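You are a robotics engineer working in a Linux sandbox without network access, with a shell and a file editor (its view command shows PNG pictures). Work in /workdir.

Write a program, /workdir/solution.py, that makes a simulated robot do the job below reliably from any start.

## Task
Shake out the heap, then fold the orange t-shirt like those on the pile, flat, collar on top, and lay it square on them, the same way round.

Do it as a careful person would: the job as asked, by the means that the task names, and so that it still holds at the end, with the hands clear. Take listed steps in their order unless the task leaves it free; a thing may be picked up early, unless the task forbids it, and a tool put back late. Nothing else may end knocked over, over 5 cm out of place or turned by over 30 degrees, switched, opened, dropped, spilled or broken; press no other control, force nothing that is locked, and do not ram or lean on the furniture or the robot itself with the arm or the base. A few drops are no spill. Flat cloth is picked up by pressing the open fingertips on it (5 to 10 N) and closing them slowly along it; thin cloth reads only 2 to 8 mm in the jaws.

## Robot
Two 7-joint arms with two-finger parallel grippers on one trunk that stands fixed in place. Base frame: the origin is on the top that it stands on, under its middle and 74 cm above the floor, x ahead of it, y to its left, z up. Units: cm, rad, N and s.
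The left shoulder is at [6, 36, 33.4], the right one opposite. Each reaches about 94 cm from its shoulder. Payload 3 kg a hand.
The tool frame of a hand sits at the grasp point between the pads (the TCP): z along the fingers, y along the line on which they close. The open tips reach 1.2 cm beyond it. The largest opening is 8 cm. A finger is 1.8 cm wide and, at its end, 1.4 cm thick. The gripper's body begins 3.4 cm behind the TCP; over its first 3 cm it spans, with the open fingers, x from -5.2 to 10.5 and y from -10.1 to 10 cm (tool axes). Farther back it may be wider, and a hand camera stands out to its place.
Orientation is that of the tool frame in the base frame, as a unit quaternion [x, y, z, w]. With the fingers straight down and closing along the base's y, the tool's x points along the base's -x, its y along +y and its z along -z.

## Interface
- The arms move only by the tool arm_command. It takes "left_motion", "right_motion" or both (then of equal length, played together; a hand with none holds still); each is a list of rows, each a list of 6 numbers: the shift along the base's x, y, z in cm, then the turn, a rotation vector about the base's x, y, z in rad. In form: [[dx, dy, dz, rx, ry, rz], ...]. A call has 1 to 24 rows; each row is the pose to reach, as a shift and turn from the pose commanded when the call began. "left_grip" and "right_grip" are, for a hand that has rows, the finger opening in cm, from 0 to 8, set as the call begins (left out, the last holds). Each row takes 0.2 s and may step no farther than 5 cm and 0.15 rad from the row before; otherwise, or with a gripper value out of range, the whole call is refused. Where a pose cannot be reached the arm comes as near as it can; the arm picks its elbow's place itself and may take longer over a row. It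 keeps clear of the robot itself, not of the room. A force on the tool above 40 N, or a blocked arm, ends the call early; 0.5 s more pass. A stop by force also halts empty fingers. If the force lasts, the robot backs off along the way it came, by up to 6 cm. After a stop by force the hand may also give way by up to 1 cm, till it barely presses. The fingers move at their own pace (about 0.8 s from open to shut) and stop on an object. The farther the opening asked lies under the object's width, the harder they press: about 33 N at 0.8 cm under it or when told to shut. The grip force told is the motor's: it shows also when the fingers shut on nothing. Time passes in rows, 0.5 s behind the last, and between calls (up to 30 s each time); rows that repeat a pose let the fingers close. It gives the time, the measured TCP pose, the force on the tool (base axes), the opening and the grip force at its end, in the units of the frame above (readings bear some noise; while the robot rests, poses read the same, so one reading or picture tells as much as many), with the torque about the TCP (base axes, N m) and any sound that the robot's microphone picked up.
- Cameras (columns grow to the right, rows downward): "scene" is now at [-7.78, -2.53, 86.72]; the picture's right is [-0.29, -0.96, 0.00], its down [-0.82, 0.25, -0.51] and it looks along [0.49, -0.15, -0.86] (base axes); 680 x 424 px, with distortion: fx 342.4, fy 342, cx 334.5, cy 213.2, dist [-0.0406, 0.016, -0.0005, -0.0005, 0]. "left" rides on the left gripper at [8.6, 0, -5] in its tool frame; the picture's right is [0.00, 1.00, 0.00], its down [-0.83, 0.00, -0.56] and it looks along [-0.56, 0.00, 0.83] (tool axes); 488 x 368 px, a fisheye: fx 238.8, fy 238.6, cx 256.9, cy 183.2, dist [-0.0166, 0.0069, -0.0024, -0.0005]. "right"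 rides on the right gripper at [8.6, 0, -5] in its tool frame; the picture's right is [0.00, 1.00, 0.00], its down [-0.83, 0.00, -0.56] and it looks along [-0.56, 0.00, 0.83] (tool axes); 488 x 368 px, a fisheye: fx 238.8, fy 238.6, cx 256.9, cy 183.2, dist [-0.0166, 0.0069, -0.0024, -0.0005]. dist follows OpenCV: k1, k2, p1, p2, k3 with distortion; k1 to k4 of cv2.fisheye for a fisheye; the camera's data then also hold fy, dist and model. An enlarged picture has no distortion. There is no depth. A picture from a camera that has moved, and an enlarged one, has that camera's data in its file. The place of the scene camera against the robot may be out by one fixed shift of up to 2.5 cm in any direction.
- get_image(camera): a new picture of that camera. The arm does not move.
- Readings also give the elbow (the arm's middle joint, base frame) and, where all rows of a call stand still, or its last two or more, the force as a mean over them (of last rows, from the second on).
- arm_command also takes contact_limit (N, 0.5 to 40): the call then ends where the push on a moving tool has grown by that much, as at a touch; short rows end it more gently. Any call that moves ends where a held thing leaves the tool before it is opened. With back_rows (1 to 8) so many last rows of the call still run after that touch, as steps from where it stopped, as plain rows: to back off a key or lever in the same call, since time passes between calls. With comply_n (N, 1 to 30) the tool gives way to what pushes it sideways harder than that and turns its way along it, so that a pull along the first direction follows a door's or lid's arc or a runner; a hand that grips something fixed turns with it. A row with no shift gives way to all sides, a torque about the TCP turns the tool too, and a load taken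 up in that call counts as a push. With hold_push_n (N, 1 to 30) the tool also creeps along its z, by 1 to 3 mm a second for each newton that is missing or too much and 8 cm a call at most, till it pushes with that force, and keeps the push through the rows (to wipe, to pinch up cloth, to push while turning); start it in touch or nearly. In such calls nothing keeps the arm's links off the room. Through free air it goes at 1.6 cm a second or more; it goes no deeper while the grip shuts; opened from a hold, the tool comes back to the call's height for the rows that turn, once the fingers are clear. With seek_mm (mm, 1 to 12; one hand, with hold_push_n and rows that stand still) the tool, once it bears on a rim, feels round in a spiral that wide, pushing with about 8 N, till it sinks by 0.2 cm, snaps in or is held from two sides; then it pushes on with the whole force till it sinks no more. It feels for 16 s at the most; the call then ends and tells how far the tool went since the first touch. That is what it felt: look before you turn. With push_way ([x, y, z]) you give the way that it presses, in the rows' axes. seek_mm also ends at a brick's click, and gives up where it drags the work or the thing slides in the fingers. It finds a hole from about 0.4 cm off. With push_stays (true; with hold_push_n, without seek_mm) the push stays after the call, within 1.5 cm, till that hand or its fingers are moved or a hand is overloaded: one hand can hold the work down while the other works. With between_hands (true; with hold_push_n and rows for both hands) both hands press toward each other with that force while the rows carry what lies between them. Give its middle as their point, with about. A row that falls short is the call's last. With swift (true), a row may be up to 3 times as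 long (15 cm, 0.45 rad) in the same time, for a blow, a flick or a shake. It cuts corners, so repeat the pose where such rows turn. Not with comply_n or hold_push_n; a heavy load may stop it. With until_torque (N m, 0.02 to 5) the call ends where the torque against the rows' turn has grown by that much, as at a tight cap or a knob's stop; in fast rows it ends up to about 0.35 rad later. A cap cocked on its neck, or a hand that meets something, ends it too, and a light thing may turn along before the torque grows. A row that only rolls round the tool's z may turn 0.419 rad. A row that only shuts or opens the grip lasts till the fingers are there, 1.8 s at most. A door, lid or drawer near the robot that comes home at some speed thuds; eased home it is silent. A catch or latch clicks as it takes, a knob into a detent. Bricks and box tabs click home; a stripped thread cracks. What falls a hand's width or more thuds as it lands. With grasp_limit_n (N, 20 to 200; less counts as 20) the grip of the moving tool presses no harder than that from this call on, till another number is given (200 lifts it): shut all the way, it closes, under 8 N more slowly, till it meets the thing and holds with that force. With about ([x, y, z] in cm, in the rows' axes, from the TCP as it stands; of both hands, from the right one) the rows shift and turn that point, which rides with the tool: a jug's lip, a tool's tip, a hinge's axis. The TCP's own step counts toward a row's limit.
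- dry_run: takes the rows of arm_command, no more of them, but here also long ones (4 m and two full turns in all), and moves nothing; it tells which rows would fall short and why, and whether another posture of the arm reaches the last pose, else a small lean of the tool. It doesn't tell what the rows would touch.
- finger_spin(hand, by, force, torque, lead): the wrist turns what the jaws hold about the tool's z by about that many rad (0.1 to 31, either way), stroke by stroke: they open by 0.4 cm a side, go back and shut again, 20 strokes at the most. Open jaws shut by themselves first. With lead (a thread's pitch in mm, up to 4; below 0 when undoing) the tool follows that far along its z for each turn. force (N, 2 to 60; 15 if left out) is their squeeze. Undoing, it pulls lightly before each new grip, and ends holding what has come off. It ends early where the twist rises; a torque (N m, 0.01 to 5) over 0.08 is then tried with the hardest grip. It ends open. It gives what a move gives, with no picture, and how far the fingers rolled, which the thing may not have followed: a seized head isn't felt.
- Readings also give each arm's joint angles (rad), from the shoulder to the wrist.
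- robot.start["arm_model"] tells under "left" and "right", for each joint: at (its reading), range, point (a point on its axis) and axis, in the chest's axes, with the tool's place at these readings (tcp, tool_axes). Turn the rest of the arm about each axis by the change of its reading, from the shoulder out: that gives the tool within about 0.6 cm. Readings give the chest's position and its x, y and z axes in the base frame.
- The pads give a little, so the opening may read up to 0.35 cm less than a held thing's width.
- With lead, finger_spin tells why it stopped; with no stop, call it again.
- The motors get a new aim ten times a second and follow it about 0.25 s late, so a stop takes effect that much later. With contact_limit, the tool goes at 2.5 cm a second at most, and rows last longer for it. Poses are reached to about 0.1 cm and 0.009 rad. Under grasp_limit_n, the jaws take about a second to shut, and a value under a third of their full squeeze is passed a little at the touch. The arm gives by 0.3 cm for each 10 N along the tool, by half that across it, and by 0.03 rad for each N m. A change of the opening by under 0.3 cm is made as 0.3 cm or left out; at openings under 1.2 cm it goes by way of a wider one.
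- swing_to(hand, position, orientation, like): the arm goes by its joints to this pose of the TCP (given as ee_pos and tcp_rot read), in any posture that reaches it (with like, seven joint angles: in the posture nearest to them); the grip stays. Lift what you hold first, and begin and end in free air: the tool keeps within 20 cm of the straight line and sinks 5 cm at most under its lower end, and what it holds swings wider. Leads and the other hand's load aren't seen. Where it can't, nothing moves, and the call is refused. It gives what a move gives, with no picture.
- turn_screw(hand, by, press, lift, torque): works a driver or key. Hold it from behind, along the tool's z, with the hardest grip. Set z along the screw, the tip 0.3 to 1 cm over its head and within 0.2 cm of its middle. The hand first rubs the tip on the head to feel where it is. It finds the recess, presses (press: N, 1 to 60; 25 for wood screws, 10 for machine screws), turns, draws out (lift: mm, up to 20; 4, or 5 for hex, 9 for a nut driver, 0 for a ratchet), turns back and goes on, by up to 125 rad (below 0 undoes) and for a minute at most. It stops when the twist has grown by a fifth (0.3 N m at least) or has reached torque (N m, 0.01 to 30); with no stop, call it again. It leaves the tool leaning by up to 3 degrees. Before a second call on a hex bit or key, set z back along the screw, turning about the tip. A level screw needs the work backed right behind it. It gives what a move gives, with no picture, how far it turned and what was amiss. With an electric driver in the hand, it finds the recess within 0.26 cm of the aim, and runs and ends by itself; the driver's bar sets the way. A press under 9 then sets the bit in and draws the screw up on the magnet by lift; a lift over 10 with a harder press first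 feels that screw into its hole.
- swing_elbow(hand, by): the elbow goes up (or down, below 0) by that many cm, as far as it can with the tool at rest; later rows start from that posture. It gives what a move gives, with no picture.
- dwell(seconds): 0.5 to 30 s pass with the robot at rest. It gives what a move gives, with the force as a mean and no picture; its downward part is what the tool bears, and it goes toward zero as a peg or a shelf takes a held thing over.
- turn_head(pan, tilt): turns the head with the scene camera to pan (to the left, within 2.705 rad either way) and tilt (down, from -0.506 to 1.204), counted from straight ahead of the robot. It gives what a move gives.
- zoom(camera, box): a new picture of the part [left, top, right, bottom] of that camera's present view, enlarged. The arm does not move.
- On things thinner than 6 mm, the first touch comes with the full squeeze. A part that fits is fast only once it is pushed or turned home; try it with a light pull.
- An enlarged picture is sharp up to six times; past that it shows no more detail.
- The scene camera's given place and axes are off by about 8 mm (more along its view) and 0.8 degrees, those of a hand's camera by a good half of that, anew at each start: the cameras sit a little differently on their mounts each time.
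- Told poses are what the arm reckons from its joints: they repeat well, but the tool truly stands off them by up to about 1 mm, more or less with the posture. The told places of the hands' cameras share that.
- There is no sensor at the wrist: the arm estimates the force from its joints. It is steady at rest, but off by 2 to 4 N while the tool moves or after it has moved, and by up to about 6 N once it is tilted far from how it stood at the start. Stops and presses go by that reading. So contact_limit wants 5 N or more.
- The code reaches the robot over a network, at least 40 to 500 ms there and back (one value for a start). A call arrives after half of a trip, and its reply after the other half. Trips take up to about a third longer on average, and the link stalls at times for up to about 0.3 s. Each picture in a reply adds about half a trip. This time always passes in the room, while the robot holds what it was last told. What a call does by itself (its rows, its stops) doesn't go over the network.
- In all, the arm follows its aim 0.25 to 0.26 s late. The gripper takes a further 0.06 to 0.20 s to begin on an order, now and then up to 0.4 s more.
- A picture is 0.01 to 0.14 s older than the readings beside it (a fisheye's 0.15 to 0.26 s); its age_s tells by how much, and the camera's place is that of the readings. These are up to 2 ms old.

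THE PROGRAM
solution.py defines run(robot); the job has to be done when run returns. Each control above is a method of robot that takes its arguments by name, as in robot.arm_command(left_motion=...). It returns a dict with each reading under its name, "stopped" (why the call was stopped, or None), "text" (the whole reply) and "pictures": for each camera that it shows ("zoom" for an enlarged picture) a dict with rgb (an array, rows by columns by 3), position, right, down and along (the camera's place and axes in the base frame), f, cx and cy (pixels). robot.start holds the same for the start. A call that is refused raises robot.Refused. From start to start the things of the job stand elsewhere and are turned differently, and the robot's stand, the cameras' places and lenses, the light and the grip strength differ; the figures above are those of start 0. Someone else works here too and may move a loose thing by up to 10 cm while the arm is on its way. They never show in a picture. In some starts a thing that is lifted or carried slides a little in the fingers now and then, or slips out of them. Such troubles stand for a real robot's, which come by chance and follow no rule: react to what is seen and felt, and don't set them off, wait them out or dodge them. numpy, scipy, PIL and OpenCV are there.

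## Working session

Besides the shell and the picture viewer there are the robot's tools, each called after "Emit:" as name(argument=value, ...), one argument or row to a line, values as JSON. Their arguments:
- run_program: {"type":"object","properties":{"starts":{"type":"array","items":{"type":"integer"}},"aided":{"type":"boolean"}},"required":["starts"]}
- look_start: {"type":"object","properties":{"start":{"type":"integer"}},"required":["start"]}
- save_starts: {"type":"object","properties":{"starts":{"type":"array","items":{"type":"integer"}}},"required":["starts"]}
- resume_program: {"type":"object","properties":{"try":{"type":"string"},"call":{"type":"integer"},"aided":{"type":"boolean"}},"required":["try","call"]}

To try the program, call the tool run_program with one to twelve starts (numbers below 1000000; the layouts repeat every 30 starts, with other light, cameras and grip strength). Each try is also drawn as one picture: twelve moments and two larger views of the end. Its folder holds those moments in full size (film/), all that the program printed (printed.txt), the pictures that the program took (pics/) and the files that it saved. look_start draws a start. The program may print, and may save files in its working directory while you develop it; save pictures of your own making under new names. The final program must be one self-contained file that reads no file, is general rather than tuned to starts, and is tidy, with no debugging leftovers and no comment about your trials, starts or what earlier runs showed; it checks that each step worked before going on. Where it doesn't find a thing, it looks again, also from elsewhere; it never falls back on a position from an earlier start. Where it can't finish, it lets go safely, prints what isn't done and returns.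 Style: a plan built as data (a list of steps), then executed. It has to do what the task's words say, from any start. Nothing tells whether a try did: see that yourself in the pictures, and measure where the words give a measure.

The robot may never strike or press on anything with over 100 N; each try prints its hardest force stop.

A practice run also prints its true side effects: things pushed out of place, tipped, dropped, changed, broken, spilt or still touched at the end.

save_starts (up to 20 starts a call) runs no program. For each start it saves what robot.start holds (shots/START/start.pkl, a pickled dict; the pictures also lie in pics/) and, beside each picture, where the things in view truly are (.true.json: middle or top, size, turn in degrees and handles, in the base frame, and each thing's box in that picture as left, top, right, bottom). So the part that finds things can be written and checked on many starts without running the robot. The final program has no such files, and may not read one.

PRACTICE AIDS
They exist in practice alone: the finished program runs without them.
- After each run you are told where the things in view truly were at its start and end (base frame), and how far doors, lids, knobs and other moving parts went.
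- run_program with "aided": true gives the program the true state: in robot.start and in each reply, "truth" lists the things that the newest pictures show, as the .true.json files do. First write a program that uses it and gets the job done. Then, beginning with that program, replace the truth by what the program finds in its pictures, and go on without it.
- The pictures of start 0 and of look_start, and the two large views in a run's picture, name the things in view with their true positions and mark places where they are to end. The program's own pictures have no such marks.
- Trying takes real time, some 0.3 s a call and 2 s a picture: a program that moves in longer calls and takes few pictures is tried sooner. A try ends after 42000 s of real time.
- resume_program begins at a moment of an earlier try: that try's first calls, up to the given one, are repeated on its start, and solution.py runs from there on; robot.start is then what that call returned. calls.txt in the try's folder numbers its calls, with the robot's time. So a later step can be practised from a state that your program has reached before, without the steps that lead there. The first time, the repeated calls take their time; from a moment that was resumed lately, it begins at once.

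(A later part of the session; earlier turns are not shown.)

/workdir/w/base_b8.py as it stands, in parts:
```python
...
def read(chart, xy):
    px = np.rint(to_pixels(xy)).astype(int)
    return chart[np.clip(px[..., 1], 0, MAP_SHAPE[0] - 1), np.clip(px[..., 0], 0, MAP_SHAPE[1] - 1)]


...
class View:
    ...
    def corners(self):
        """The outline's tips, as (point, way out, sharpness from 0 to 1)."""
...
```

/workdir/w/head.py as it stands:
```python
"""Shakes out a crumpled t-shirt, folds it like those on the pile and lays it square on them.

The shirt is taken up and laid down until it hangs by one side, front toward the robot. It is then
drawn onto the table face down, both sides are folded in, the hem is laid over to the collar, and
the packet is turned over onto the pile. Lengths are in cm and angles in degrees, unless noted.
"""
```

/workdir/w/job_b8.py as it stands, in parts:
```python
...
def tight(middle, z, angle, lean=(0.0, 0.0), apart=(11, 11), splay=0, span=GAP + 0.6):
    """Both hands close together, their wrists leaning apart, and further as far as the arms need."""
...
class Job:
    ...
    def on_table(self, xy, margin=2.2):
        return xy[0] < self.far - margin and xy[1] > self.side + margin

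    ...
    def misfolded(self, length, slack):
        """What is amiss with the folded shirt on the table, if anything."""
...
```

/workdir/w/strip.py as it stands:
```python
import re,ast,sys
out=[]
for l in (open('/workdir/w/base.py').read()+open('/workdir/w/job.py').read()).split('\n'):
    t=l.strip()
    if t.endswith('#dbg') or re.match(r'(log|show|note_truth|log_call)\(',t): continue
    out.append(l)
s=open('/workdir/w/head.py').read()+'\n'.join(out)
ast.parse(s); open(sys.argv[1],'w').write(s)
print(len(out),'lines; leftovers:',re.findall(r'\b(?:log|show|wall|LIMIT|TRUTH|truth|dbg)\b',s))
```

```bash
cd /workdir; sed -n 960,1400p solution.py
```

```text
        def along(cm, z):
            return {hand: reaching(hand, start + cm * way, z, INWARD[hand])}

        self.go({hand: rig.shifted(hand, (0, 0, 10))}, along(0, 56))
        self.go(*(along(0, z) for z in (42, 56, 42, 56)), step=14.5, swift=True)
        self.go(along(0, 49), along(27, 37), {**along(49, 17), other: pose(start + 9 * way, 30, INWARD[other])})
        self.view = view = View([rig.picture(other)], self.region)
        if view.area < 20:
            raise Trouble("the trailing end is not in sight")
        _, grip = self.single_grip(view, [other], lambda p, out, sharp: -p @ way + 5 * sharp)
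        self.pinch({other: grip}, flat=False)
        self.lift()
        self.flick()
        self.lay(Hold(0, None))

    # ---- holding with both hands

    @staticmethod
    def raising(left, right):
        """The legs that raise the shirt from these two places till it hangs free."""
        angle, start = line_angle(left, right), (left + right)[:2] / 2
        return [wide(start + (HANG - start) * t, 14 + 32 * t, angle + (-90 - angle) * t,
                     norm(right - left) if t else norm((right - left)[:2])) for t in (0, 0.33, 0.67, 1)]

    def lift(self):
        """Raises the shirt between the hands and draws its upper edge taut."""
        rig = self.rig
        span = norm(rig.tcp("right") - rig.tcp("left"))
        self.go(*self.raising(rig.tcp("left"), rig.tcp("right")))
        if max(rig.askew(h) for h in HANDS) > 0.5:
            self.go(wide(HANG, 46, -90, min(span, 24)))
            rig.straighten(HANDS, 0.3)
            self.go(wide(HANG, 46, -90, span))
        rig.move(wide(HANG, 46, -90, min(span + 24, 56)), step=1.0, contact_limit=6)
        self.check_hold()
        self.span = norm(rig.tcp("right") - rig.tcp("left")) - 1.5

    def flick(self):
        self.go(*(wide(HANG + (dx, 0), 46, -90, self.span) for dx in (0, 9, -5, 9, 0)), step=14.5, swift=True)

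    def look_at_hanging(self):
        return Hanging(self.rig.closeup(self.scene, Hanging.SPOTS[::20, ::20]), self.span, self.pile_side - 4)

    def draw_in(self, ends, inward):
        """The legs that lower the shirt beyond the far edge and draw it in against `inward`, nearly to `ends`."""
        middle, span = (ends["left"] + ends["right"]) / 2, norm(ends["right"] - ends["left"])
        angle = line_angle(ends["left"], ends["right"])
        beyond = middle + inward * (self.far + 4 - min(p[0] for p in ends.values())) / inward[0]
        return [wide(np.array([self.far + 7, beyond[1]]), 38, -90, span), wide(beyond, 7, angle, span),
                wide(middle + 14 * inward, 5, angle, span)], angle

    def lay(self, hold):
        """Lays the hanging shirt on the table: folded at the held edge if that is one of its sides."""
        hanging = self.look_at_hanging()
        self.failed, self.face_down = [], hanging.shows_front
        hem_hand = "left" if hanging.hem_leftward + {"left": 8, None: 6, "right": 0}[hold.hem_hand] > 0 else "right"
        sleeve_u = hold.sleeve_u if hem_hand == hold.hem_hand else CUFF_U
        if not hanging.by_side:
            self.lay_flat(hanging.by_end)
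        elif hem_hand == "left":
            self.lay_by_side(sleeve_u)
        else:
            self.lay_to_swap(sleeve_u)

    def lay_flat(self, by_end):
        """Draws the shirt onto the table. A last rise pulls its far edge in, but would double a held hem."""
        span = min(self.span, 48)
        y = min(-24, self.left_end - 5 - span) if by_end else max(-14 - span / 2, self.side + 4)
        reach, heights = (22.0, (4.5,)) if by_end else (24.5, (10, 2.8))
        right = np.array([6 + np.sqrt(max(reach ** 2 - (y + 36) ** 2, 14 ** 2)), y])
        ends = {"right": right, "left": right - span * direction(-79)}
        legs, angle = self.draw_in(ends, direction(0))
        middle = (ends["left"] + ends["right"]) / 2
        self.go(*legs, *(wide(middle, z, angle, span) for z in heights))
        self.held_line, self.laid = (ends["left"], ends["right"]), None
        self.survey(*self.let_go({h: (0, 0) for h in HANDS}))

    def lay_to_swap(self, sleeve_u):
        """Puts the held side down pointing away from the robot, so that each hand can take the other's end."""
        span = min(self.span - 2, 29)
        middle = np.array([self.far - 4.5 - span / 2, 1.0])
        self.go(wide(middle + (6, -18), 42, -50, span), wide(middle + (2, -15), 22, -20, span),
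                wide(middle + (0, -11), 7, -5, span), wide(middle, 2.8, 0, span))
        self.held_line, self.laid = (self.rig.at["left"][:2], self.rig.at["right"][:2]), None
        self.survey(*self.let_go({h: (0, 0) for h in HANDS}))
        self.swapped_u = sleeve_u

    # ---- folding

    def fold_side(self, shape, side, held, turns):
        """The legs that turn a side over. `held` gives for each hand its spot of the shirt, its crease,
        and its height and tilt at the end. A long flap stops short, or it would drag its crease along."""
        legs = []
        for turn in turns:
            leg = {}
            for h, ((u, v), crease, lands, tilt) in held.items():
                short = (0.3 + 0.38 * (u - HEM_SPOT[0])) * np.clip(turn / 90 - 1, 0, 1)
                past, z = arc(u - short - crease, turn, lands)
                leg[h] = reaching(h, shape.place((side * (crease - past), v)), z, self.rig.at[h][3],
                                  side * shape.axes[0] * tilt * turn / 180)
            legs.append(leg)
        return legs

    def lay_by_side(self, sleeve_u):
        """Draws the shirt, held by a hem corner and a sleeve, onto the table and folds that side over."""
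        shape = Shape((self.far - 23.0, self.left_end - 21.0), -92.0)
        sleeve = HEM_SPOT + (4.0, np.sqrt((self.span - 0.7) ** 2 - 4.0 ** 2))
        ends = {"left": shape.place(HEM_SPOT), "right": shape.place(sleeve)}
        legs, angle = self.draw_in(ends, direction(-8))
        self.go(*legs, {"left": reaching("left", shape.place(HEM_SPOT - (1.5, 0)), 4.5, angle),
                        "right": reaching("right", shape.place((12.6, sleeve[1])), 0.9 * sleeve_u - 7.15, angle + 180)})
        held = {"left": (HEM_SPOT + (0, 0.6), self.crease - 0.9, 2.9, 20),
                "right": ((sleeve_u, sleeve[1] - 1.2), self.crease + 0.85, 3.4, 20)}
        self.go(*self.fold_side(shape, NEAR, held, (90, 130, 180)), step=3.0)
        self.laid, self.held_line = shape, (ends["left"], ends["right"])
        self.survey(*self.let_go({h: -3.5 * shape.axes[0] for h in HANDS}))

    def landmarks(self, view, shape, side):
        """Grips at the hem corner, the upper sleeve edge and the sleeve tip of a side, each with its flaw."""
        def way(u, v):
            return np.array([u * side, v]) @ shape.axes

        found = {}
        corner = shape.place(HEM * (side, 1))
        tip = view.extreme(corner, unit(way(1, -1)), 0.3, 8.0)
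        if tip is not None:
            step = way(BITE, -1.7)
            square = norm(tip - corner) < 3 and view.around(tip)[1] @ unit(way(1, -1)) > 0.9
            grip = Grip(tip, step, norm(step), pads=shape.angle) if square else Grip(tip, view.around(tip)[1])
            found["hem"] = grip, norm(tip - corner)
        cuff = shape.place(SLEEVE * (side, 1))
        tip = view.extreme(cuff, way(1, 0), 0.6, 7.0 if self.on_table(cuff, 0) else 14.0)
        if tip is not None:
            found["sleeve"] = Grip(tip, view.around(tip)[1]), norm(tip - cuff) * (1 if self.on_table(cuff, 0) else 0.4)
        out = unit(way(0.65, 0.76))
        for u in np.arange(21.5, 15, -1):
            spot = shape.place((side * u, np.interp(u, (SHOULDER_SEAM[0], SLEEVE[0]), (SHOULDER_SEAM[1], SLEEVE[1]))))
            tip = view.extreme(spot, out, 3.0, 3.5)
            if tip is not None and self.on_table(tip, 1.4) and view.around(tip)[1] @ out > 0.85:
                found["shoulder"] = Grip(tip, out, BITE, 3.0, heading(out) + 90), norm(tip - spot) + 0.5 * (21.5 - u)
                break
        return found

    def lies_face_down(self, view):
        return self.face_down and len(view.marks) < 0.22 * len(self.pile.view.marks)

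    def fresh(self, *spots):
        """How far the farthest of these spots lies from the edge that was held last."""
        if not self.held_line:
            return 15.0
        left, right = self.held_line
        return max(abs(cross(unit(right - left), spot - left)) for spot in spots)

    def pairs_by_shape(self, view, shape):
        """The holds on a shirt that lies mostly open."""
        for side in (FAR,) if self.laid else (NEAR, FAR):
            marks = self.landmarks(view, shape, side)
            for name, worth in (("shoulder", 11), ("sleeve", 9)):
                if name in marks and "hem" in marks:
                    (hem, flaw), (upper, other_flaw) = marks["hem"], marks[name]
                    for hem_hand, pair in (("left", as_pair(hem, upper)), ("right", as_pair(upper, hem))):
                        if pair:
                            left, right = pair["left"].xy, pair["right"].xy
                            keeps_face = (cross(right - left, shape.middle - left) > 0) == (hem_hand == "left")
                            merit = worth - 0.5 * (flaw + other_flaw) + 1.0 * (keeps_face == self.lies_face_down(view))
                            merit -= 2 * (hem_hand == "right")
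                            merit -= 5 * (self.fresh(left, right) < 11)
                            u = abs(shape.own(upper.caught())[0]) if name == "shoulder" else CUFF_U
                            yield Hold(merit, pair, hem_hand, u)

    def pairs_by_tips(self, view):
        """Pairs of tips of the outline, best far from the edge held last and with an armpit between them."""
        tips = [tip for tip in view.corners() if tip[0][0] < self.far + 0.5]
        for a, b in itertools.permutations(tips, 2):
            span = norm(a[0] - b[0])
            pair = as_pair(Grip(a[0], a[1]), Grip(b[0], b[1])) if 18 < span < 44 else None
            if pair:
                beside = cross(unit(b[0] - a[0]), view.points[::16] - a[0])
                cut_off = min((beside > 1).mean(), (beside < -1).mean())
                armpit = min(view.notch(a[0], b[0]) / 4.5, 1)
                merit = 0.75 * (a[2] + b[2]) + self.fresh(a[0], b[0]) / 12 + 2 * armpit
                yield Hold(merit - 2 * cut_off - abs(span - 28) / 20, pair)

    def pairs_by_swap(self, view):
        """The two ends that were just put down, each for the other hand."""
        near, far = self.held_line
        tips = [view.extreme(spot, direction(deg), 0.3, 6.0) for spot, deg in ((far, 55), (near, 125))]
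        if all(tip is not None for tip in tips):
            pair = as_pair(*(Grip(tip, view.around(tip)[1]) for tip in tips))
            if pair:
                yield Hold(8.5, pair, "left", self.swapped_u)

    def choose_hold(self, view, shape):
        holds = list(self.pairs_by_tips(view))
        if self.swapped_u:
            holds += self.pairs_by_swap(view)
        if view.area > 0.5 * AREA and shape.matched(view) > 62:
            holds += self.pairs_by_shape(view, shape)
        holds = [hold for hold in holds if not self.has_failed(hold.grips.values())]
        holds.sort(key=lambda hold: -hold.merit)
        for hold in holds[:6]:
            low = {h: g.pose(0) for h, g in hold.grips.items()}
            if self.rig.feasible(hovering(hold.grips), low, *self.raising(low["left"][:3], low["right"][:3])[:2]):
                return hold
        return None

    def near_edge(self, view, shape):
        """How far the folded side lies from the shirt's middle, at distances from the hem."""
        own = shape.own(view.points)
        vs = np.arange(3.0, 39.0, 3.5)
        return vs, np.array([own[abs(own[:, 1] - v) < 1.5, 0].max(initial=0) for v in vs])

    def side_is_folded(self, view, shape):
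        """Whether the shirt lies face down, its near side folded in far enough and its far side smooth."""
        off = self.near_edge(view, shape)[1] - self.crease
        far_half = np.vstack([(-5, 1), HALF[:-1] * 0.95 + (0, 1), (-5, 39)]) * (FAR, 1)
        marks = self.landmarks(view, shape, FAR)
        return (self.lies_face_down(view) and shape.covered(view, far_half) > 0.95 and np.abs(off).max() < 2.2
                and all(name in marks and marks[name][1] < 2.5 for name in ("hem", "shoulder")))

    def lift_and_lay(self, hold, flat):
        self.attempt(hold.grips, flat=flat)
        self.lift()
        self.lay(hold)

    def spread(self):
        """Takes the shirt up again and again till it lies open, face down, with its near side folded."""
        effort = 0
        while True:
            view = self.view or self.survey()
            self.shape = shape = fit_shape(view, self.laid)
            share = view.area / AREA
            if self.laid and self.side_is_folded(view, shape):
                return
            if self.laid and shape.matched(view) < 70:
                self.laid, shape = None, fit_shape(view)
            hopeful = share > 0.26 and effort < (13 if self.swapped_u or shape.matched(view) > 75 else 7)
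            hold = self.choose_hold(view, shape) if hopeful and self.seconds() < GIVE_UP else None
            self.swapped_u = None
            if not hold:
                raise Trouble("the shirt does not lie open")
            self.try_to(self.lift_and_lay, hold, share > 0.6)
            effort += 1 if self.span > SHORTEST_SIDE else 2

    def fold_far_side(self):
        """Draws the shirt outward by its far side and folds that in, evening out the near side's error."""
        view, shape = self.view, self.shape
        self.laid = self.held_line = None
        marks = self.landmarks(view, shape, FAR)
        pair = as_pair(marks["hem"][0], marks["shoulder"][0])
        if not pair:
            raise Trouble("the far side is out of reach")
        near_line = np.polyfit(*self.near_edge(view, shape), 1)
        self.pinch(pair)
        outward, up = -shape.axes[0], shape.axes[1]
        shift = outward * np.clip(self.far - 12.2 - shape.middle[0], 3, 12)
        shift += up * np.clip(pair["left"].tip[1] + 8.5 - self.pile_side, 0, 3)
        held = {}
        for h, stretch, creep, lands, tilt in (("left", -0.5, -0.9, 3.0, 20), ("right", 1.0, 1.5, 3.8, 6)):
            spot = shape.own(pair[h].caught()) * (FAR, 1) + (0, stretch)
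            held[h] = spot, self.crease + creep - 0.5 * (np.polyval(near_line, spot[1]) - self.crease), lands, tilt
        self.shape = shape = Shape(shape.middle + shift, shape.angle)
        drawn = {h: reaching(h, shape.place(held[h][0] * (FAR, 1)), 2.3, pair[h].yaw) for h in HANDS}
        self.go(drawn, *self.fold_side(shape, FAR, held, (45, 90, 130, 180)), step=2.6)
        self.box = Box(self.survey(*self.let_go({"left": -3.5 * outward, "right": 3.0 * up}), z=0.7), up)

    def misfolded(self, length, slack):
        """What is amiss with the folded shirt on the table, if anything."""
        box = self.box
        if abs(box.width - self.pile.width - 0.15) > 2.05 or abs(box.length - length) > slack:
            return f"it measures {box.width:.1f} by {box.length:.1f} cm"
        if box.fill < 0.95 or (box.jut > (1.5, 2.2)).any():
            return "it is not square, or a part sticks out"
        return None

    def check_strip(self):
        return self.misfolded(LENGTH + 0.4, 1.9)

    def check_packet(self):
        return self.misfolded(self.pile.length + 0.9, 1.3)

    def take_end(self, thick, tilt, opening):
        """Pinches both corners of the end opposite the collar, the far one with the left hand."""
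        box, view = self.box, self.view
        angle = line_angle(np.zeros(2), box.across)
        end = view.points[(view.points - box.middle) @ box.way < 5 - box.length / 2]
        middle = box.middle - box.way * box.length / 2 + box.across * np.median((end - box.middle) @ box.across)
        pair = {}
        for hand, side in (("left", -1), ("right", 1)):
            grip = Grip(middle + side * box.across * GAP / 2, -box.way, BITE * opening / 4, 3.0, opening=opening)
            grip.thick, grip.tilt, grip.leeway = thick, tilt, 0.75
            grip.above, grip.wary = 11.0, 8.0 * (hand == "left")
            pair[hand] = grip.taken_by(hand, angle + 90 * (side + 1), 12)
            if not pair[hand]:
                raise Trouble("the end of the shirt is out of reach")
        self.go(parted(hovering(pair), box.way))
        self.rig.straighten(HANDS)
        self.pinch(pair)
        return angle

    def hands_middle(self):
        return (self.rig.at["left"][:2] + self.rig.at["right"][:2]) / 2

    def fold_in_half(self):
        """Lays the hem over toward the collar, leaving the collar's part as long as the pile."""
        box = self.box
        angle = self.take_end(0.25, 2.5, 4.0)
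        start, up = self.hands_middle(), box.way
        rope = box.length - self.pile.length - 5.3
        way_over = rope + arc(rope, 180, 5.0)[0]
        start = start - up * np.clip(min(way_over - 23 - start[1], self.pile_side - 3.0 - start[1]), 1, 7)
        end = start + way_over * up

        def over(high, apart, splay, fades):
            legs = [tight(self.hands_middle() - up, 3.5, angle), tight(start, 4.0, angle)]
            for turn in (30, 60, 90, 120, 150, 180):
                past, z = arc(rope, turn, 5.0, high)
                middle = start + (rope + past) * up
                crowded = np.clip(middle[1] / 15 + 1, 0, 1) if fades else 1
                legs.append(tight(middle, z, angle, apart=11 + crowded * (np.array(apart) - 11), splay=splay * crowded))
            return legs

        styles = (((20, 11), 0, False), ((20, 20), 22, True), ((26, 16), 0, False))
        ways = [over(high, *style) for high in (0.75, 0.55) for style in styles]
        self.go(*self.rig.first_feasible(ways, ways[3], 3.6), step=3.6)
        self.holding.clear()
        self.rig.still(HANDS, 1, grip=4)
        legs = [tight(end + s * up, z, angle) for s, z in ((3.2, 5.3), (2.5, 10), (-10, 16))]
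        self.box = Box(self.survey(*legs, parted(legs[-1], up), z=1.2), up)

    # ---- onto the pile

    def lay_on_pile(self):
        """Carries the packet hanging from its fold and lays it down from the collar on, which turns it over."""
        rig, box = self.rig, self.box
        self.find_pile()
        self.to_survey()
        pile, angle = self.pile, self.take_end(0.8, 5.0, 4.5)
        start, up, rope = self.hands_middle(), box.way, box.length + 0.5
        high, goal = pile.z + rope + 6, line_angle(np.zeros(2), pile.across)
        turning = np.linspace((40, start[1] + 8 * up[1], angle), (42, 4, goal), 8)
        ways = [[tight(start + 2 * up, 7, angle), tight(start + 8 * up, 18, angle, apart=apart),
                 *(tight(p[:2], high, p[2], apart=apart) for p in turning)] for apart in ((11, 11), (20, 11), (26, 16))]
        self.go(*rig.first_feasible(ways, ways[1], 3.4), step=3.4)

        def over(s, z, lean):
            return tight(pile.middle + s * pile.way - 0.3 * pile.across, pile.z + z, goal, -lean * pile.way)

        edge = box.length / 2 + 0.3
        self.go(over(3, rope + 5, 35), step=3.5)
        for inside, lean in itertools.product((-1.0, 0.5, 2.0, 3.5, 5.0, 7.0), (45, 65)):
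            s = inside - pile.length / 2
            legs = [over(s, rope + 3.5, lean), over(s, rope - 0.5, lean), over(s + 2.5, rope - 3.0, lean),
                    over(min(s + 12, 3), rope - 11, 45), over(edge - 4.3, 6.0, 40), over(edge - 1.8, 3.6, 40)]
            if rig.feasible(*legs):
                break
        self.go(legs[0], step=3.0, rest=3)
        self.go(*legs[1:], step=2.2)
        legs = self.let_go({h: 3.0 * pile.way for h in HANDS}, 4.5)
        apart = {"left": pose((46, 40), 30, -90, (0, 10)), "right": pose((46, 5), 32, 90)}
        self.go(*legs, apart, {"right": ASIDE["right"]})

    def check_stack(self):
        """What is amiss with the shirt on the pile, if anything."""
        pile = self.pile
        stack = Pile(self.pile_pictures(), (pile.z + 2, pile.z + 5))
        self.go({"left": pose((45, 2), 40, -90)})
        if len(stack.view.marks) < 0.4 * len(pile.view.marks):
            return "its front is not on top"
        shift = (stack.view.marks.mean(0) - pile.view.marks.mean(0)) @ pile.axes.T
        if (np.abs(shift) > (3.3, 5.5)).any() or (pile.overhang(stack.view) > (2.6, 2.9)).any():
            return "it is not square on the pile"
        return "a part sticks out" if (stack.jut > (1.5, 2.0)).any() else None

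    def take_back(self):
        """Fetches the shirt from on or beside the pile and puts it on the table."""
        pile = self.pile
        self.to_survey()
        if View([self.rig.picture(h) for h in HANDS], self.region).area > 150:
            return
        beside = View(self.pile_pictures(), Pile.REGION & ~grow(pile.view.mask, 4.5), pile.z / 2)
        spot = pile.middle + 6 * pile.way
        if beside.area > 40:
            spot = beside.points[norm(beside.points - beside.centre).argmin()]
        grip = Grip(spot, pile.way, 0.0, opening=6.0).taken_by("left", heading(spot - SHOULDER["left"][:2]))
        if not grip:
            raise Trouble("the shirt is out of reach")
        grip.thick = pile.z + 3.5
        for _ in range(3):
            self.go(hovering({"left": grip}), grip={"left": grip.opening})
            self.rig.straighten(["left"])
            self.catch({"left": grip})
            if self.holding:
                return self.recover()
            grip.thick = max(self.rig.tcp("left")[2] - 1.0, 0.0)
        raise Trouble("the fingers did not catch the cloth")


# ---------------------------------------------------------------- the plan

# `check` tells what is amiss after the action. After a setback, `undo` runs and the plan goes on from `again`.
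Step = namedtuple("Step", "name action check again undo", defaults=(None, None, None))

PLAN = [
    Step("find the table", Job.find_table, again="find the table"),
    Step("calibrate the hand cameras", Job.calibrate, again="find the table"),
    Step("find the table's edges anew", Job.find_table, again="find the table"),
    Step("find the pile", Job.find_pile, again="find the table"),
    Step("shake out the heap", Job.shake_out, again="shake out the heap"),
    Step("spread the shirt and fold one side in", Job.spread, again="find the pile"),
    Step("fold the other side in", Job.fold_far_side, Job.check_strip, "spread the shirt and fold one side in"),
    Step("fold it in half", Job.fold_in_half, Job.check_packet, "shake out the heap"),
    Step("lay it on the pile", Job.lay_on_pile, Job.check_stack, "find the pile", Job.take_back),
]
LAST_FRESH_START, GIVE_UP, MOST_SETBACKS = 1150, 1500, 15


def run(robot):
    job, names = Job(robot), [step.name for step in PLAN]
    index = setbacks = 0
    while index < len(PLAN):
        step = PLAN[index]
        try:
            step.action(job)
            flaw = step.check and step.check(job)
            if flaw and job.seconds() < LAST_FRESH_START:
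                raise Trouble(flaw)
            if flaw:
                print(f"Not neat after '{step.name}': {flaw}.")
            index += 1
        except (Trouble, robot.Refused) as trouble:
            print(f"Setback at '{step.name}': {trouble}.")
            job.recover()
            setbacks += 1
            hopeless = setbacks > MOST_SETBACKS or job.seconds() > GIVE_UP
            if hopeless or (step.undo and not job.try_to(step.undo, job)):
                print("Not done:", "; ".join(names[index:]))
                return
            index = names.index(step.again)
```

```bash
cd /workdir/w; python3 - <<'E'
import re
s=open('job.py').read()
def rep(a,b):
    global s
    assert s.count(a)==1,(a,s.count(a))
    s=s.replace(a,b)
rep("rope = box.length - self.pile.length - 5.3","rope = box.length - self.pile.length - 4.6")
rep("self.misfolded(self.pile.length + 0.9, 1.3)","self.misfolded(self.pile.length + 0.4, 1.6)")
rep("edge = box.length / 2 + 0.3","edge = box.length / 2 + 0.1")
rep("""            return tight(pile.middle + s * pile.way - 0.3 * pile.across, pile.z + z, goal, -lean * pile.way)""",
"""            middle = pile.middle + s * pile.way - (0.65 - 0.035 * s) * pile.across
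            return tight(middle, pile.z + z, goal, -lean * pile.way)""")
rep("tips = [tip for tip in view.corners() if tip[0][0] < self.far + 0.5]","tips = [tip for tip in view.corners() if tip[0][0] < self.far + 0.5 and self.on_table(tip[0] - 6 * tip[1])]")
open('job.py','w').write(s)
E
diff job_b8.py job.py; cat judge.py | head -80
```

```text
606c606
<         tips = [tip for tip in view.corners() if tip[0][0] < self.far + 0.5]
---
>         tips = [tip for tip in view.corners() if tip[0][0] < self.far + 0.5 and self.on_table(tip[0] - 6 * tip[1])]
727c727
<         return self.misfolded(self.pile.length + 0.9, 1.3)
---
>         return self.misfolded(self.pile.length + 0.4, 1.6)
756c756
<         rope = box.length - self.pile.length - 5.3
---
>         rope = box.length - self.pile.length - 4.6
796c796,797
<             return tight(pile.middle + s * pile.way - 0.3 * pile.across, pile.z + z, goal, -lean * pile.way)
---
>             middle = pile.middle + s * pile.way - (0.65 - 0.035 * s) * pile.across
>             return tight(middle, pile.z + z, goal, -lean * pile.way)
798c799
<         edge = box.length / 2 + 0.3
---
>         edge = box.length / 2 + 0.1
from libv import *
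import sys,pickle
exec(open('/workdir/w/final_b8.py').read())
run=sys.argv[1]; T=[]
for s in sys.argv[2:]:
    d=f'/workdir/runs/{run}_start{s}'
    fs=[f for f in sorted(glob.glob(d+'/pics/*.png')) if not os.path.basename(f).startswith('000')]; kinds=[f[:-4].split('_')[-1] for f in fs]
    raw=[cam(f) for f in fs[:14]]; far,side=table_edges(raw[1])
    region=(GRID[...,0]<far+.3)&(GRID[...,0]>10)&(GRID[...,1]>side+.3)&(GRID[...,1]<10); heap=View(raw[2:4],region).centre
    err={h:mounting_error([raw[i:i+2],raw[i+2:i+4]],grow(region,-2)&(norm(GRID-heap)<20)) for h,i in(('left',4),('right',8))}
    def C(f):
        c=cam(f); h=f[:-4].split('_')[-1]
        return remounted(c,err[h][0]) if h in err else c
    for i in range(6,len(fs)-1):
        if kinds[i-4:i+2]==['left','left','left','right','left','left'] and cam(fs[i-2])['position'][2]<25 and cam(fs[i])['position'][2]>35:
            p0=Pile([C(f) for f in fs[i-4:i-2]],(1,12)); p1=Pile([C(f) for f in fs[i:i+2]],(p0.z+2,p0.z+5))
            pk=View([C(f) for f in fs[i-6:i-4]],region,1.2); b=Box(pk,np.array([0,-1.]))
            o=(p1.view.points-p0.middle)@p0.axes.T; m=(p1.view.marks-p0.middle)@p0.axes.T
            e=p1.middle-p0.middle; e=e@p0.axes.T
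            print(s,'last' if i+2==len(fs) else 'REDO','pile',p0.middle.round(1),'%.0f z%.1f %.1fx%.1f | packet %.1fx%.1f | stack z%.1f %.1fx%.1f turn %+.0f edges L%+.1f R%+.1f collar%+.1f fold%+.1f jut'%(p0.angle,p0.z,*p0.size,*b.size,p1.z,*p1.size,wrap(p1.angle-p0.angle),*(np.array([-e[0],e[0],-e[1],e[1]])+np.repeat(p1.size-p0.size,2)/2)),p1.jut.round(1),'over',p0.overhang(p1.view).round(1),'print %+.1f'%np.percentile(m[:,0],[2,98]).mean(),'cal %.2f %.2f'%(err['left'][1],err['right'][1]))
            U,V=np.meshgrid(np.arange(-15,15,.1),np.arange(16.5,-16.5,-.1)); xy=p0.middle+np.dstack([U,V])@p0.axes
            t=sample(C(fs[i]),np.dstack([xy,np.full(U.shape,p1.z-.5)]))[0][:,:,::-1].copy()
            for g,c in((0,(255,255,0)),(2.5,(0,0,0))):
                w,l=p0.size/2+g; cv2.rectangle(t,(int(150-10*w),int(165-10*l)),(int(150+10*w),int(165+10*l)),c,1)
            cv2.putText(t,s+('' if i+2==len(fs) else ' redo'),(4,20),0,.7,(255,255,255),2); T.append(t)
T+=[T[0]*0]*(-len(T)%5)
cv2.imwrite('/tmp/a.png',np.vstack([np.hstack(T[i:i+5]) for i in range(0,len(T),5)]))
```

```bash
cd /workdir/w; sed -i 's/if tip\[0\]\[0\] < self.far + 0.5 and self.on_table(tip\[0\] - 6 \* tip\[1\])\]/if self.on_table(tip[0] - 6 * tip[1])]/' job.py; grep -n "self.on_table(tip\[0\]" job.py; cat mk.sh; timeout 500 bash mk.sh 0 3 | grep -v BAD | tail -30
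```

```text
606:        tips = [tip for tip in view.corners() if self.on_table(tip[0] - 6 * tip[1])]
for c in "$@"; do (V=${V:-0} python3 mock2.py $c 0 > /tmp/o$c 2>&1 &) ; [ $((++n%2)) = 0 ] && sleep 16; done; sleep 3; while pgrep -f mock2.py >/dev/null; do sleep 1; done
for c in "$@"; do echo == $c; cut -c1-200 /tmp/o$c | grep -v "^    swing" | sed -e "s/'//g"; done
== 0
Setback at spread the shirt and fold one side in: the shirt does not lie open.
wall 17
CAL left [0.47, -0.66, 0.43, 0.3] 0.01
CAL right [-0.29, 0.38, 0.58, -0.83] 0.01
TROUBLE the shirt does not lie open
FAR {left: ([12.4, 1.2], 8.9), right: ([19.6, 33.1], 11.3)} [ 43.2 -16.1] -92.0 [0.  8.5]
PLACE -1.0 45
== 3
Setback at spread the shirt and fold one side in: the shirt does not lie open.
wall 15
CAL left [0.47, -0.66, 0.43, 0.3] 0.01
CAL right [-0.29, 0.38, 0.58, -0.83] 0.01
TROUBLE the shirt does not lie open
FAR {left: ([12.4, 1.2], 8.8), right: ([19.6, 33.1], 11.1)} [43.3 -9.4] -92.0 [0.  8.5]
PLACE -1.0 45
```

```bash
cd /workdir/w; python3 strip.py /workdir/solution.py; cp job.py job_b9.py; cp /workdir/solution.py final_b9.py; diff final_b8.py final_b9.py; python3 -m py_compile final_b9.py && echo ok; rm -rf /workdir/__pycache__
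```

```text
1394 lines; leftovers: ['wall']
1132c1132
<         tips = [tip for tip in view.corners() if tip[0][0] < self.far + 0.5]
---
>         tips = [tip for tip in view.corners() if self.on_table(tip[0] - 6 * tip[1])]
1239c1239
<         return self.misfolded(self.pile.length + 0.9, 1.3)
---
>         return self.misfolded(self.pile.length + 0.4, 1.6)
1268c1268
<         rope = box.length - self.pile.length - 5.3
---
>         rope = box.length - self.pile.length - 4.6
1306c1306,1307
<             return tight(pile.middle + s * pile.way - 0.3 * pile.across, pile.z + z, goal, -lean * pile.way)
---
>             middle = pile.middle + s * pile.way - (0.65 - 0.035 * s) * pile.across
>             return tight(middle, pile.z + z, goal, -lean * pile.way)
1308c1309
<         edge = box.length / 2 + 0.3
---
>         edge = box.length / 2 + 0.1
ok
```

Emit:
run_program(
  starts=[72,73,74,75,76,77,78,79,80,81,82,83],
  aided=false,
)

```text
start 72: the program ran to its end; ended at 552 s after 292 calls; force stops 0; side effects: none; picture: runs/024_start72/film.png
truly, at the start (base frame, cm): orange t-shirt middle [41.3, -18.6, 2.7], its own corners (two of the hem, then the upper outer ends) [[42.0, -17.7, 0.1], [36.6, -20.0, 0.1], [32.9, -21.5, 0.2], [49.8, -15.1, 0.1]], the middle of its top edge [30.9, -16.2, 0.3], 24% lying open
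truly, at the end (base frame, cm): orange t-shirt middle [31.1, 37.3, 6.3], its own corners (two of the hem, then the upper outer ends) [[21.2, 33.0, 5.8], [22.4, 43.4, 5.5], [27.8, 46.9, 6.2], [26.0, 40.5, 6.7]], the middle of its top edge [20.6, 39.5, 5.1], 29% lying open
Setback at 'spread the shirt and fold one side in': the shirt does not lie open.

start 73: the program ran to its end; ended at 264 s after 152 calls; force stops 0; side effects: none; picture: runs/024_start73/film.png
truly, at the start (base frame, cm): orange t-shirt middle [40.2, -20.3, 2.8], its own corners (two of the hem, then the upper outer ends) [[43.2, -26.1, 0.2], [47.5, -18.0, 0.2], [47.4, -14.0, 0.1], [37.3, -29.2, 0.1]], the middle of its top edge [34.9, -11.6, 0.2], 21% lying open
truly, at the end (base frame, cm): orange t-shirt middle [34.0, 32.9, 6.5], its own corners (two of the hem, then the upper outer ends) [[27.6, 28.2, 5.6], [28.1, 35.6, 6.1], [26.7, 37.9, 5.6], [32.7, 35.1, 8.1]], the middle of its top edge [22.5, 31.3, 5.1], 29% lying open

start 74: the program ran to its end; ended at 278 s after 154 calls; force stops 0; side effects: none; picture: runs/024_start74/film.png
truly, at the start (base frame, cm): orange t-shirt middle [39.5, -20.3, 2.8], its own corners (two of the hem, then the upper outer ends) [[38.1, -26.8, 0.2], [46.6, -23.2, 0.2], [49.1, -20.0, 0.1], [31.6, -25.3, 0.1]], the middle of its top edge [40.8, -10.2, 0.2], 20% lying open
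truly, at the end (base frame, cm): orange t-shirt middle [39.8, 36.2, 6.2], its own corners (two of the hem, then the upper outer ends) [[30.3, 30.7, 5.6], [31.5, 39.8, 5.9], [35.8, 44.5, 6.5], [35.2, 38.4, 6.8]], the middle of its top edge [28.6, 37.7, 5.1], 29% lying open

start 75: the program ran to its end; ended at 395 s after 210 calls; force stops 0; side effects: none; picture: runs/024_start75/film.png
truly, at the start (base frame, cm): orange t-shirt middle [39.2, -17.7, 2.7], its own corners (two of the hem, then the upper outer ends) [[38.5, -16.9, 0.1], [40.2, -22.6, 0.1], [41.2, -26.4, 0.2], [36.8, -8.8, 0.1]], the middle of its top edge [35.7, -27.8, 0.3], 24% lying open
truly, at the end (base frame, cm): orange t-shirt middle [33.6, 31.3, 6.3], its own corners (two of the hem, then the upper outer ends) [[24.9, 24.2, 5.1], [24.0, 33.6, 5.5], [25.3, 35.7, 6.7], [30.6, 32.9, 6.7]], the middle of its top edge [23.5, 25.7, 5.1], 29% lying open
Setback: the cloth slipped from the fingers.

start 76: the program ran to its end; ended at 265 s after 153 calls; force stops 0; side effects: none; picture: runs/024_start76/film.png
truly, at the start (base frame, cm): orange t-shirt middle [39.2, -20.2, 2.8], its own corners (two of the hem, then the upper outer ends) [[35.9, -25.8, 0.2], [45.0, -25.2, 0.2], [48.4, -22.9, 0.1], [30.1, -22.5, 0.1]], the middle of its top edge [43.6, -11.0, 0.2], 20% lying open
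truly, at the end (base frame, cm): orange t-shirt middle [29.5, 28.3, 6.4], its own corners (two of the hem, then the upper outer ends) [[22.3, 23.7, 6.3], [21.5, 32.5, 5.4], [23.0, 36.3, 5.5], [25.0, 30.4, 7.9]], the middle of its top edge [17.4, 27.7, 5.1], 29% lying open

start 77: the program ran to its end; ended at 512 s after 295 calls; force stops 0; side effects: none; picture: runs/024_start77/film.png
truly, at the start (base frame, cm): orange t-shirt middle [38.8, -20.7, 2.7], its own corners (two of the hem, then the upper outer ends) [[38.5, -21.7, 0.1], [42.3, -17.2, 0.1], [45.0, -14.2, 0.2], [32.7, -27.6, 0.1]], the middle of its top edge [49.2, -18.1, 0.3], 25% lying open
truly, at the end (base frame, cm): orange t-shirt middle [31.0, 27.6, 6.5], its own corners (two of the hem, then the upper outer ends) [[21.0, 24.9, 5.5], [23.5, 30.9, 7.9], [28.3, 35.6, 5.8], [28.3, 31.1, 8.0]], the middle of its top edge [20.7, 28.7, 5.1], 25% lying open
Setback at 'spread the shirt and fold one side in': the shirt does not lie open.

start 78: the program ran to its end; ended at 481 s after 265 calls; force stops 0; side effects: none; picture: runs/024_start78/film.png
truly, at the start (base frame, cm): orange t-shirt middle [38.9, -18.7, 2.8], its own corners (two of the hem, then the upper outer ends) [[33.2, -15.4, 0.2], [34.0, -24.5, 0.2], [36.2, -27.9, 0.1], [36.6, -9.6, 0.1]], the middle of its top edge [48.1, -23.1, 0.2], 20% lying open
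truly, at the end (base frame, cm): orange t-shirt middle [34.8, 34.1, 6.4], its own corners (two of the hem, then the upper outer ends) [[27.9, 28.9, 5.3], [27.1, 36.9, 5.6], [27.3, 41.2, 5.7], [30.2, 36.3, 7.6]], the middle of its top edge [22.8, 31.1, 5.1], 29% lying open

start 79: the program ran to its end; ended at 300 s after 174 calls; force stops 0; side effects: none; picture: runs/024_start79/film.png
truly, at the start (base frame, cm): orange t-shirt middle [40.9, -18.0, 2.7], its own corners (two of the hem, then the upper outer ends) [[41.1, -17.0, 0.1], [37.2, -21.3, 0.1], [34.4, -24.2, 0.2], [47.2, -11.3, 0.1]], the middle of its top edge [30.4, -20.2, 0.3], 24% lying open
truly, at the end (base frame, cm): orange t-shirt middle [37.9, 31.4, 6.5], its own corners (two of the hem, then the upper outer ends) [[31.4, 27.9, 5.6], [29.9, 37.1, 5.4], [30.5, 38.8, 6.0], [35.9, 33.2, 7.8]], the middle of its top edge [26.0, 30.4, 5.1], 28% lying open

start 80: the program ran to its end; ended at 617 s after 339 calls; force stops 0; side effects: none; picture: runs/024_start80/film.png
truly, at the start (base frame, cm): orange t-shirt middle [39.1, -18.4, 2.8], its own corners (two of the hem, then the upper outer ends) [[34.6, -13.7, 0.2], [32.7, -22.7, 0.2], [34.0, -26.6, 0.1], [39.4, -9.1, 0.1]], the middle of its top edge [46.7, -25.3, 0.2], 20% lying open
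truly, at the end (base frame, cm): orange t-shirt middle [33.2, 31.3, 6.2], its own corners (two of the hem, then the upper outer ends) [[23.3, 30.3, 5.4], [26.8, 36.4, 5.8], [31.0, 39.4, 6.8], [28.1, 34.7, 7.1]], the middle of its top edge [21.6, 34.3, 5.1], 30% lying open
Setback: the cloth slipped from the fingers.
Setback at 'spread the shirt and fold one side in': the shirt does not lie open.

start 81: the program ran to its end; ended at 1554 s after 912 calls; force stops 1, the hardest at 53 N; side effects: none; picture: runs/024_start81/film.png
truly, at the start (base frame, cm): orange t-shirt middle [40.8, -18.9, 2.8], its own corners (two of the hem, then the upper outer ends) [[46.6, -15.9, 0.2], [38.5, -11.6, 0.2], [34.5, -11.7, 0.1], [49.7, -21.8, 0.1]], the middle of its top edge [32.1, -24.2, 0.2], 21% lying open
truly, at the end (base frame, cm): orange t-shirt middle [39.4, 34.9, 6.5], its own corners (two of the hem, then the upper outer ends) [[31.5, 31.4, 5.4], [31.9, 39.6, 5.5], [33.2, 42.6, 5.8], [37.4, 37.4, 8.5]], the middle of its top edge [27.7, 34.2, 5.1], 28% lying open
Setback at 'spread the shirt and fold one side in': the shirt does not lie open.
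Setback at 'spread the shirt and fold one side in': the shirt does not lie open.
Setback at 'spread the shirt and fold one side in': the shirt does not lie open.
Setback at 'spread the shirt and fold one side in': the shirt does not lie open.
Setback: the cloth slipped from the fingers.
Setback at 'spread the shirt and fold one side in': the shirt does not lie open.
Setback at 'shake out the heap': the cloth slipped from the fingers.

start 82: the program ran to its end; ended at 268 s after 153 calls; force stops 0; side effects: none; picture: runs/024_start82/film.png
truly, at the start (base frame, cm): orange t-shirt middle [39.1, -20.1, 2.8], its own corners (two of the hem, then the upper outer ends) [[35.6, -25.7, 0.2], [44.8, -25.3, 0.2], [48.3, -23.2, 0.1], [30.0, -22.1, 0.1]], the middle of its top edge [43.9, -11.2, 0.2], 20% lying open
truly, at the end (base frame, cm): orange t-shirt middle [38.3, 36.3, 6.2], its own corners (two of the hem, then the upper outer ends) [[30.8, 28.7, 5.5], [28.7, 42.0, 5.8], [29.5, 43.9, 6.5], [37.8, 39.2, 6.1]], the middle of its top edge [26.8, 31.6, 5.1], 31% lying open

start 83: the program ran to its end; ended at 331 s after 198 calls; force stops 0; side effects: none; picture: runs/024_start83/film.png
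truly, at the start (base frame, cm): orange t-shirt middle [40.9, -19.3, 2.8], its own corners (two of the hem, then the upper outer ends) [[47.4, -18.6, 0.2], [41.4, -11.6, 0.2], [37.6, -10.3, 0.1], [48.1, -25.2, 0.1]], the middle of its top edge [30.9, -21.2, 0.2], 21% lying open
truly, at the end (base frame, cm): orange t-shirt middle [31.6, 36.7, 6.4], its own corners (two of the hem, then the upper outer ends) [[23.2, 30.3, 5.8], [22.9, 40.5, 6.4], [24.7, 43.4, 7.5], [30.2, 39.5, 6.1]], the middle of its top edge [20.2, 33.0, 5.1], 29% lying open
```

```bash
cd /workdir/w; cmp ../solution.py final_b9.py && echo same; python3 judge.py 024 72 73 74 75 76 77 78 79 80 81 82 83
```

```text
same
72 last pile [30.6 36.9] -9 z4.2 18.1x21.1 | packet 18.5x21.0 | stack z7.5 19.2x20.9 turn -2 edges L+0.5 R+0.6 collar-0.4 fold+0.2 jut [0.6 0.9] over [1.3 0.6] print +0.3 cal 0.06 0.06
73 last pile [33.5 32.7] 3 z4.2 18.0x21.1 | packet 18.2x21.2 | stack z7.5 18.4x21.8 turn +2 edges L+0.1 R+0.3 collar+0.4 fold+0.3 jut [0.4 0.9] over [0.8 1.4] print +0.1 cal 0.08 0.08
74 last pile [39.3 35.3] -4 z4.0 17.9x21.3 | packet 18.5x21.5 | stack z7.0 19.3x21.5 turn +0 edges L+1.5 R-0.1 collar+0.2 fold-0.0 jut [0.6 0.9] over [1.9 1. ] print -1.1 cal 0.05 0.06
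75 last pile [33.  31.5] 16 z4.2 17.9x21.0 | packet 18.2x21.1 | stack z7.5 18.7x21.3 turn +2 edges L-0.6 R+1.3 collar-0.1 fold+0.4 jut [0.9 1. ] over [2.1 0.9] print +2.2 cal 0.06 0.07
76 last pile [29.1 27.8] 2 z3.5 17.9x21.1 | packet 17.0x22.1 | stack z7.2 17.4x21.7 turn -0 edges L+0.2 R-0.7 collar+0.4 fold+0.2 jut [0.5 0.6] over [0.7 0.9] print -0.0 cal 0.11 0.04
77 last pile [30.  26.9] -8 z4.0 17.7x20.9 | packet 17.4x20.9 | stack z7.2 17.1x20.4 turn +1 edges L+0.3 R-0.9 collar-0.9 fold+0.4 jut [0.4 0.7] over [0.6 0.5] print -0.3 cal 0.08 0.08
78 last pile [33.9 33.5] 13 z4.2 17.9x21.1 | packet 17.8x21.8 | stack z7.5 18.3x22.5 turn +2 edges L+0.0 R+0.3 collar+0.3 fold+1.1 jut [0.5 0.9] over [0.7 1.4] print +0.6 cal 0.09 0.04
79 last pile [37.8 31.9] -3 z4.0 18.0x21.4 | packet 18.0x21.4 | stack z8.0 18.3x22.2 turn +2 edges L-0.7 R+1.0 collar+0.7 fold+0.0 jut [1.  0.9] over [1.5 1.7] print +1.3 cal 0.04 0.05
80 last pile [32.9 31. ] -18 z4.2 17.8x21.0 | packet 18.2x21.5 | stack z7.0 19.0x22.2 turn +1 edges L+0.5 R+0.7 collar+0.8 fold+0.4 jut [0.3 0.9] over [1.1 1.8] print +0.6 cal 0.06 0.06
81 last pile [38.5 33. ] 4 z3.2 18.0x21.4 | packet 17.7x21.9 | stack z7.2 19.0x21.8 turn -3 edges L+1.8 R-0.8 collar-0.0 fold+0.5 jut [0.5 1.1] over [2.5 1.3] print -1.3 cal 0.10 0.05
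82 last pile [37.  35.6] 8 z3.8 18.2x21.5 | packet 18.4x22.2 | stack z7.0 19.6x22.7 turn +2 edges L+0.9 R+0.5 collar+0.3 fold+1.0 jut [1.1 1.2] over [1.8 1.6] print +1.0 cal 0.06 0.05
83 last pile [30.7 36.4] 8 z4.5 18.0x21.2 | packet 18.2x20.7 | stack z7.5 18.9x21.8 turn +2 edges L-0.1 R+1.0 collar+0.1 fold+0.5 jut [1.  1.1] over [1.4 1.4] print +1.0 cal 0.23 0.48
```

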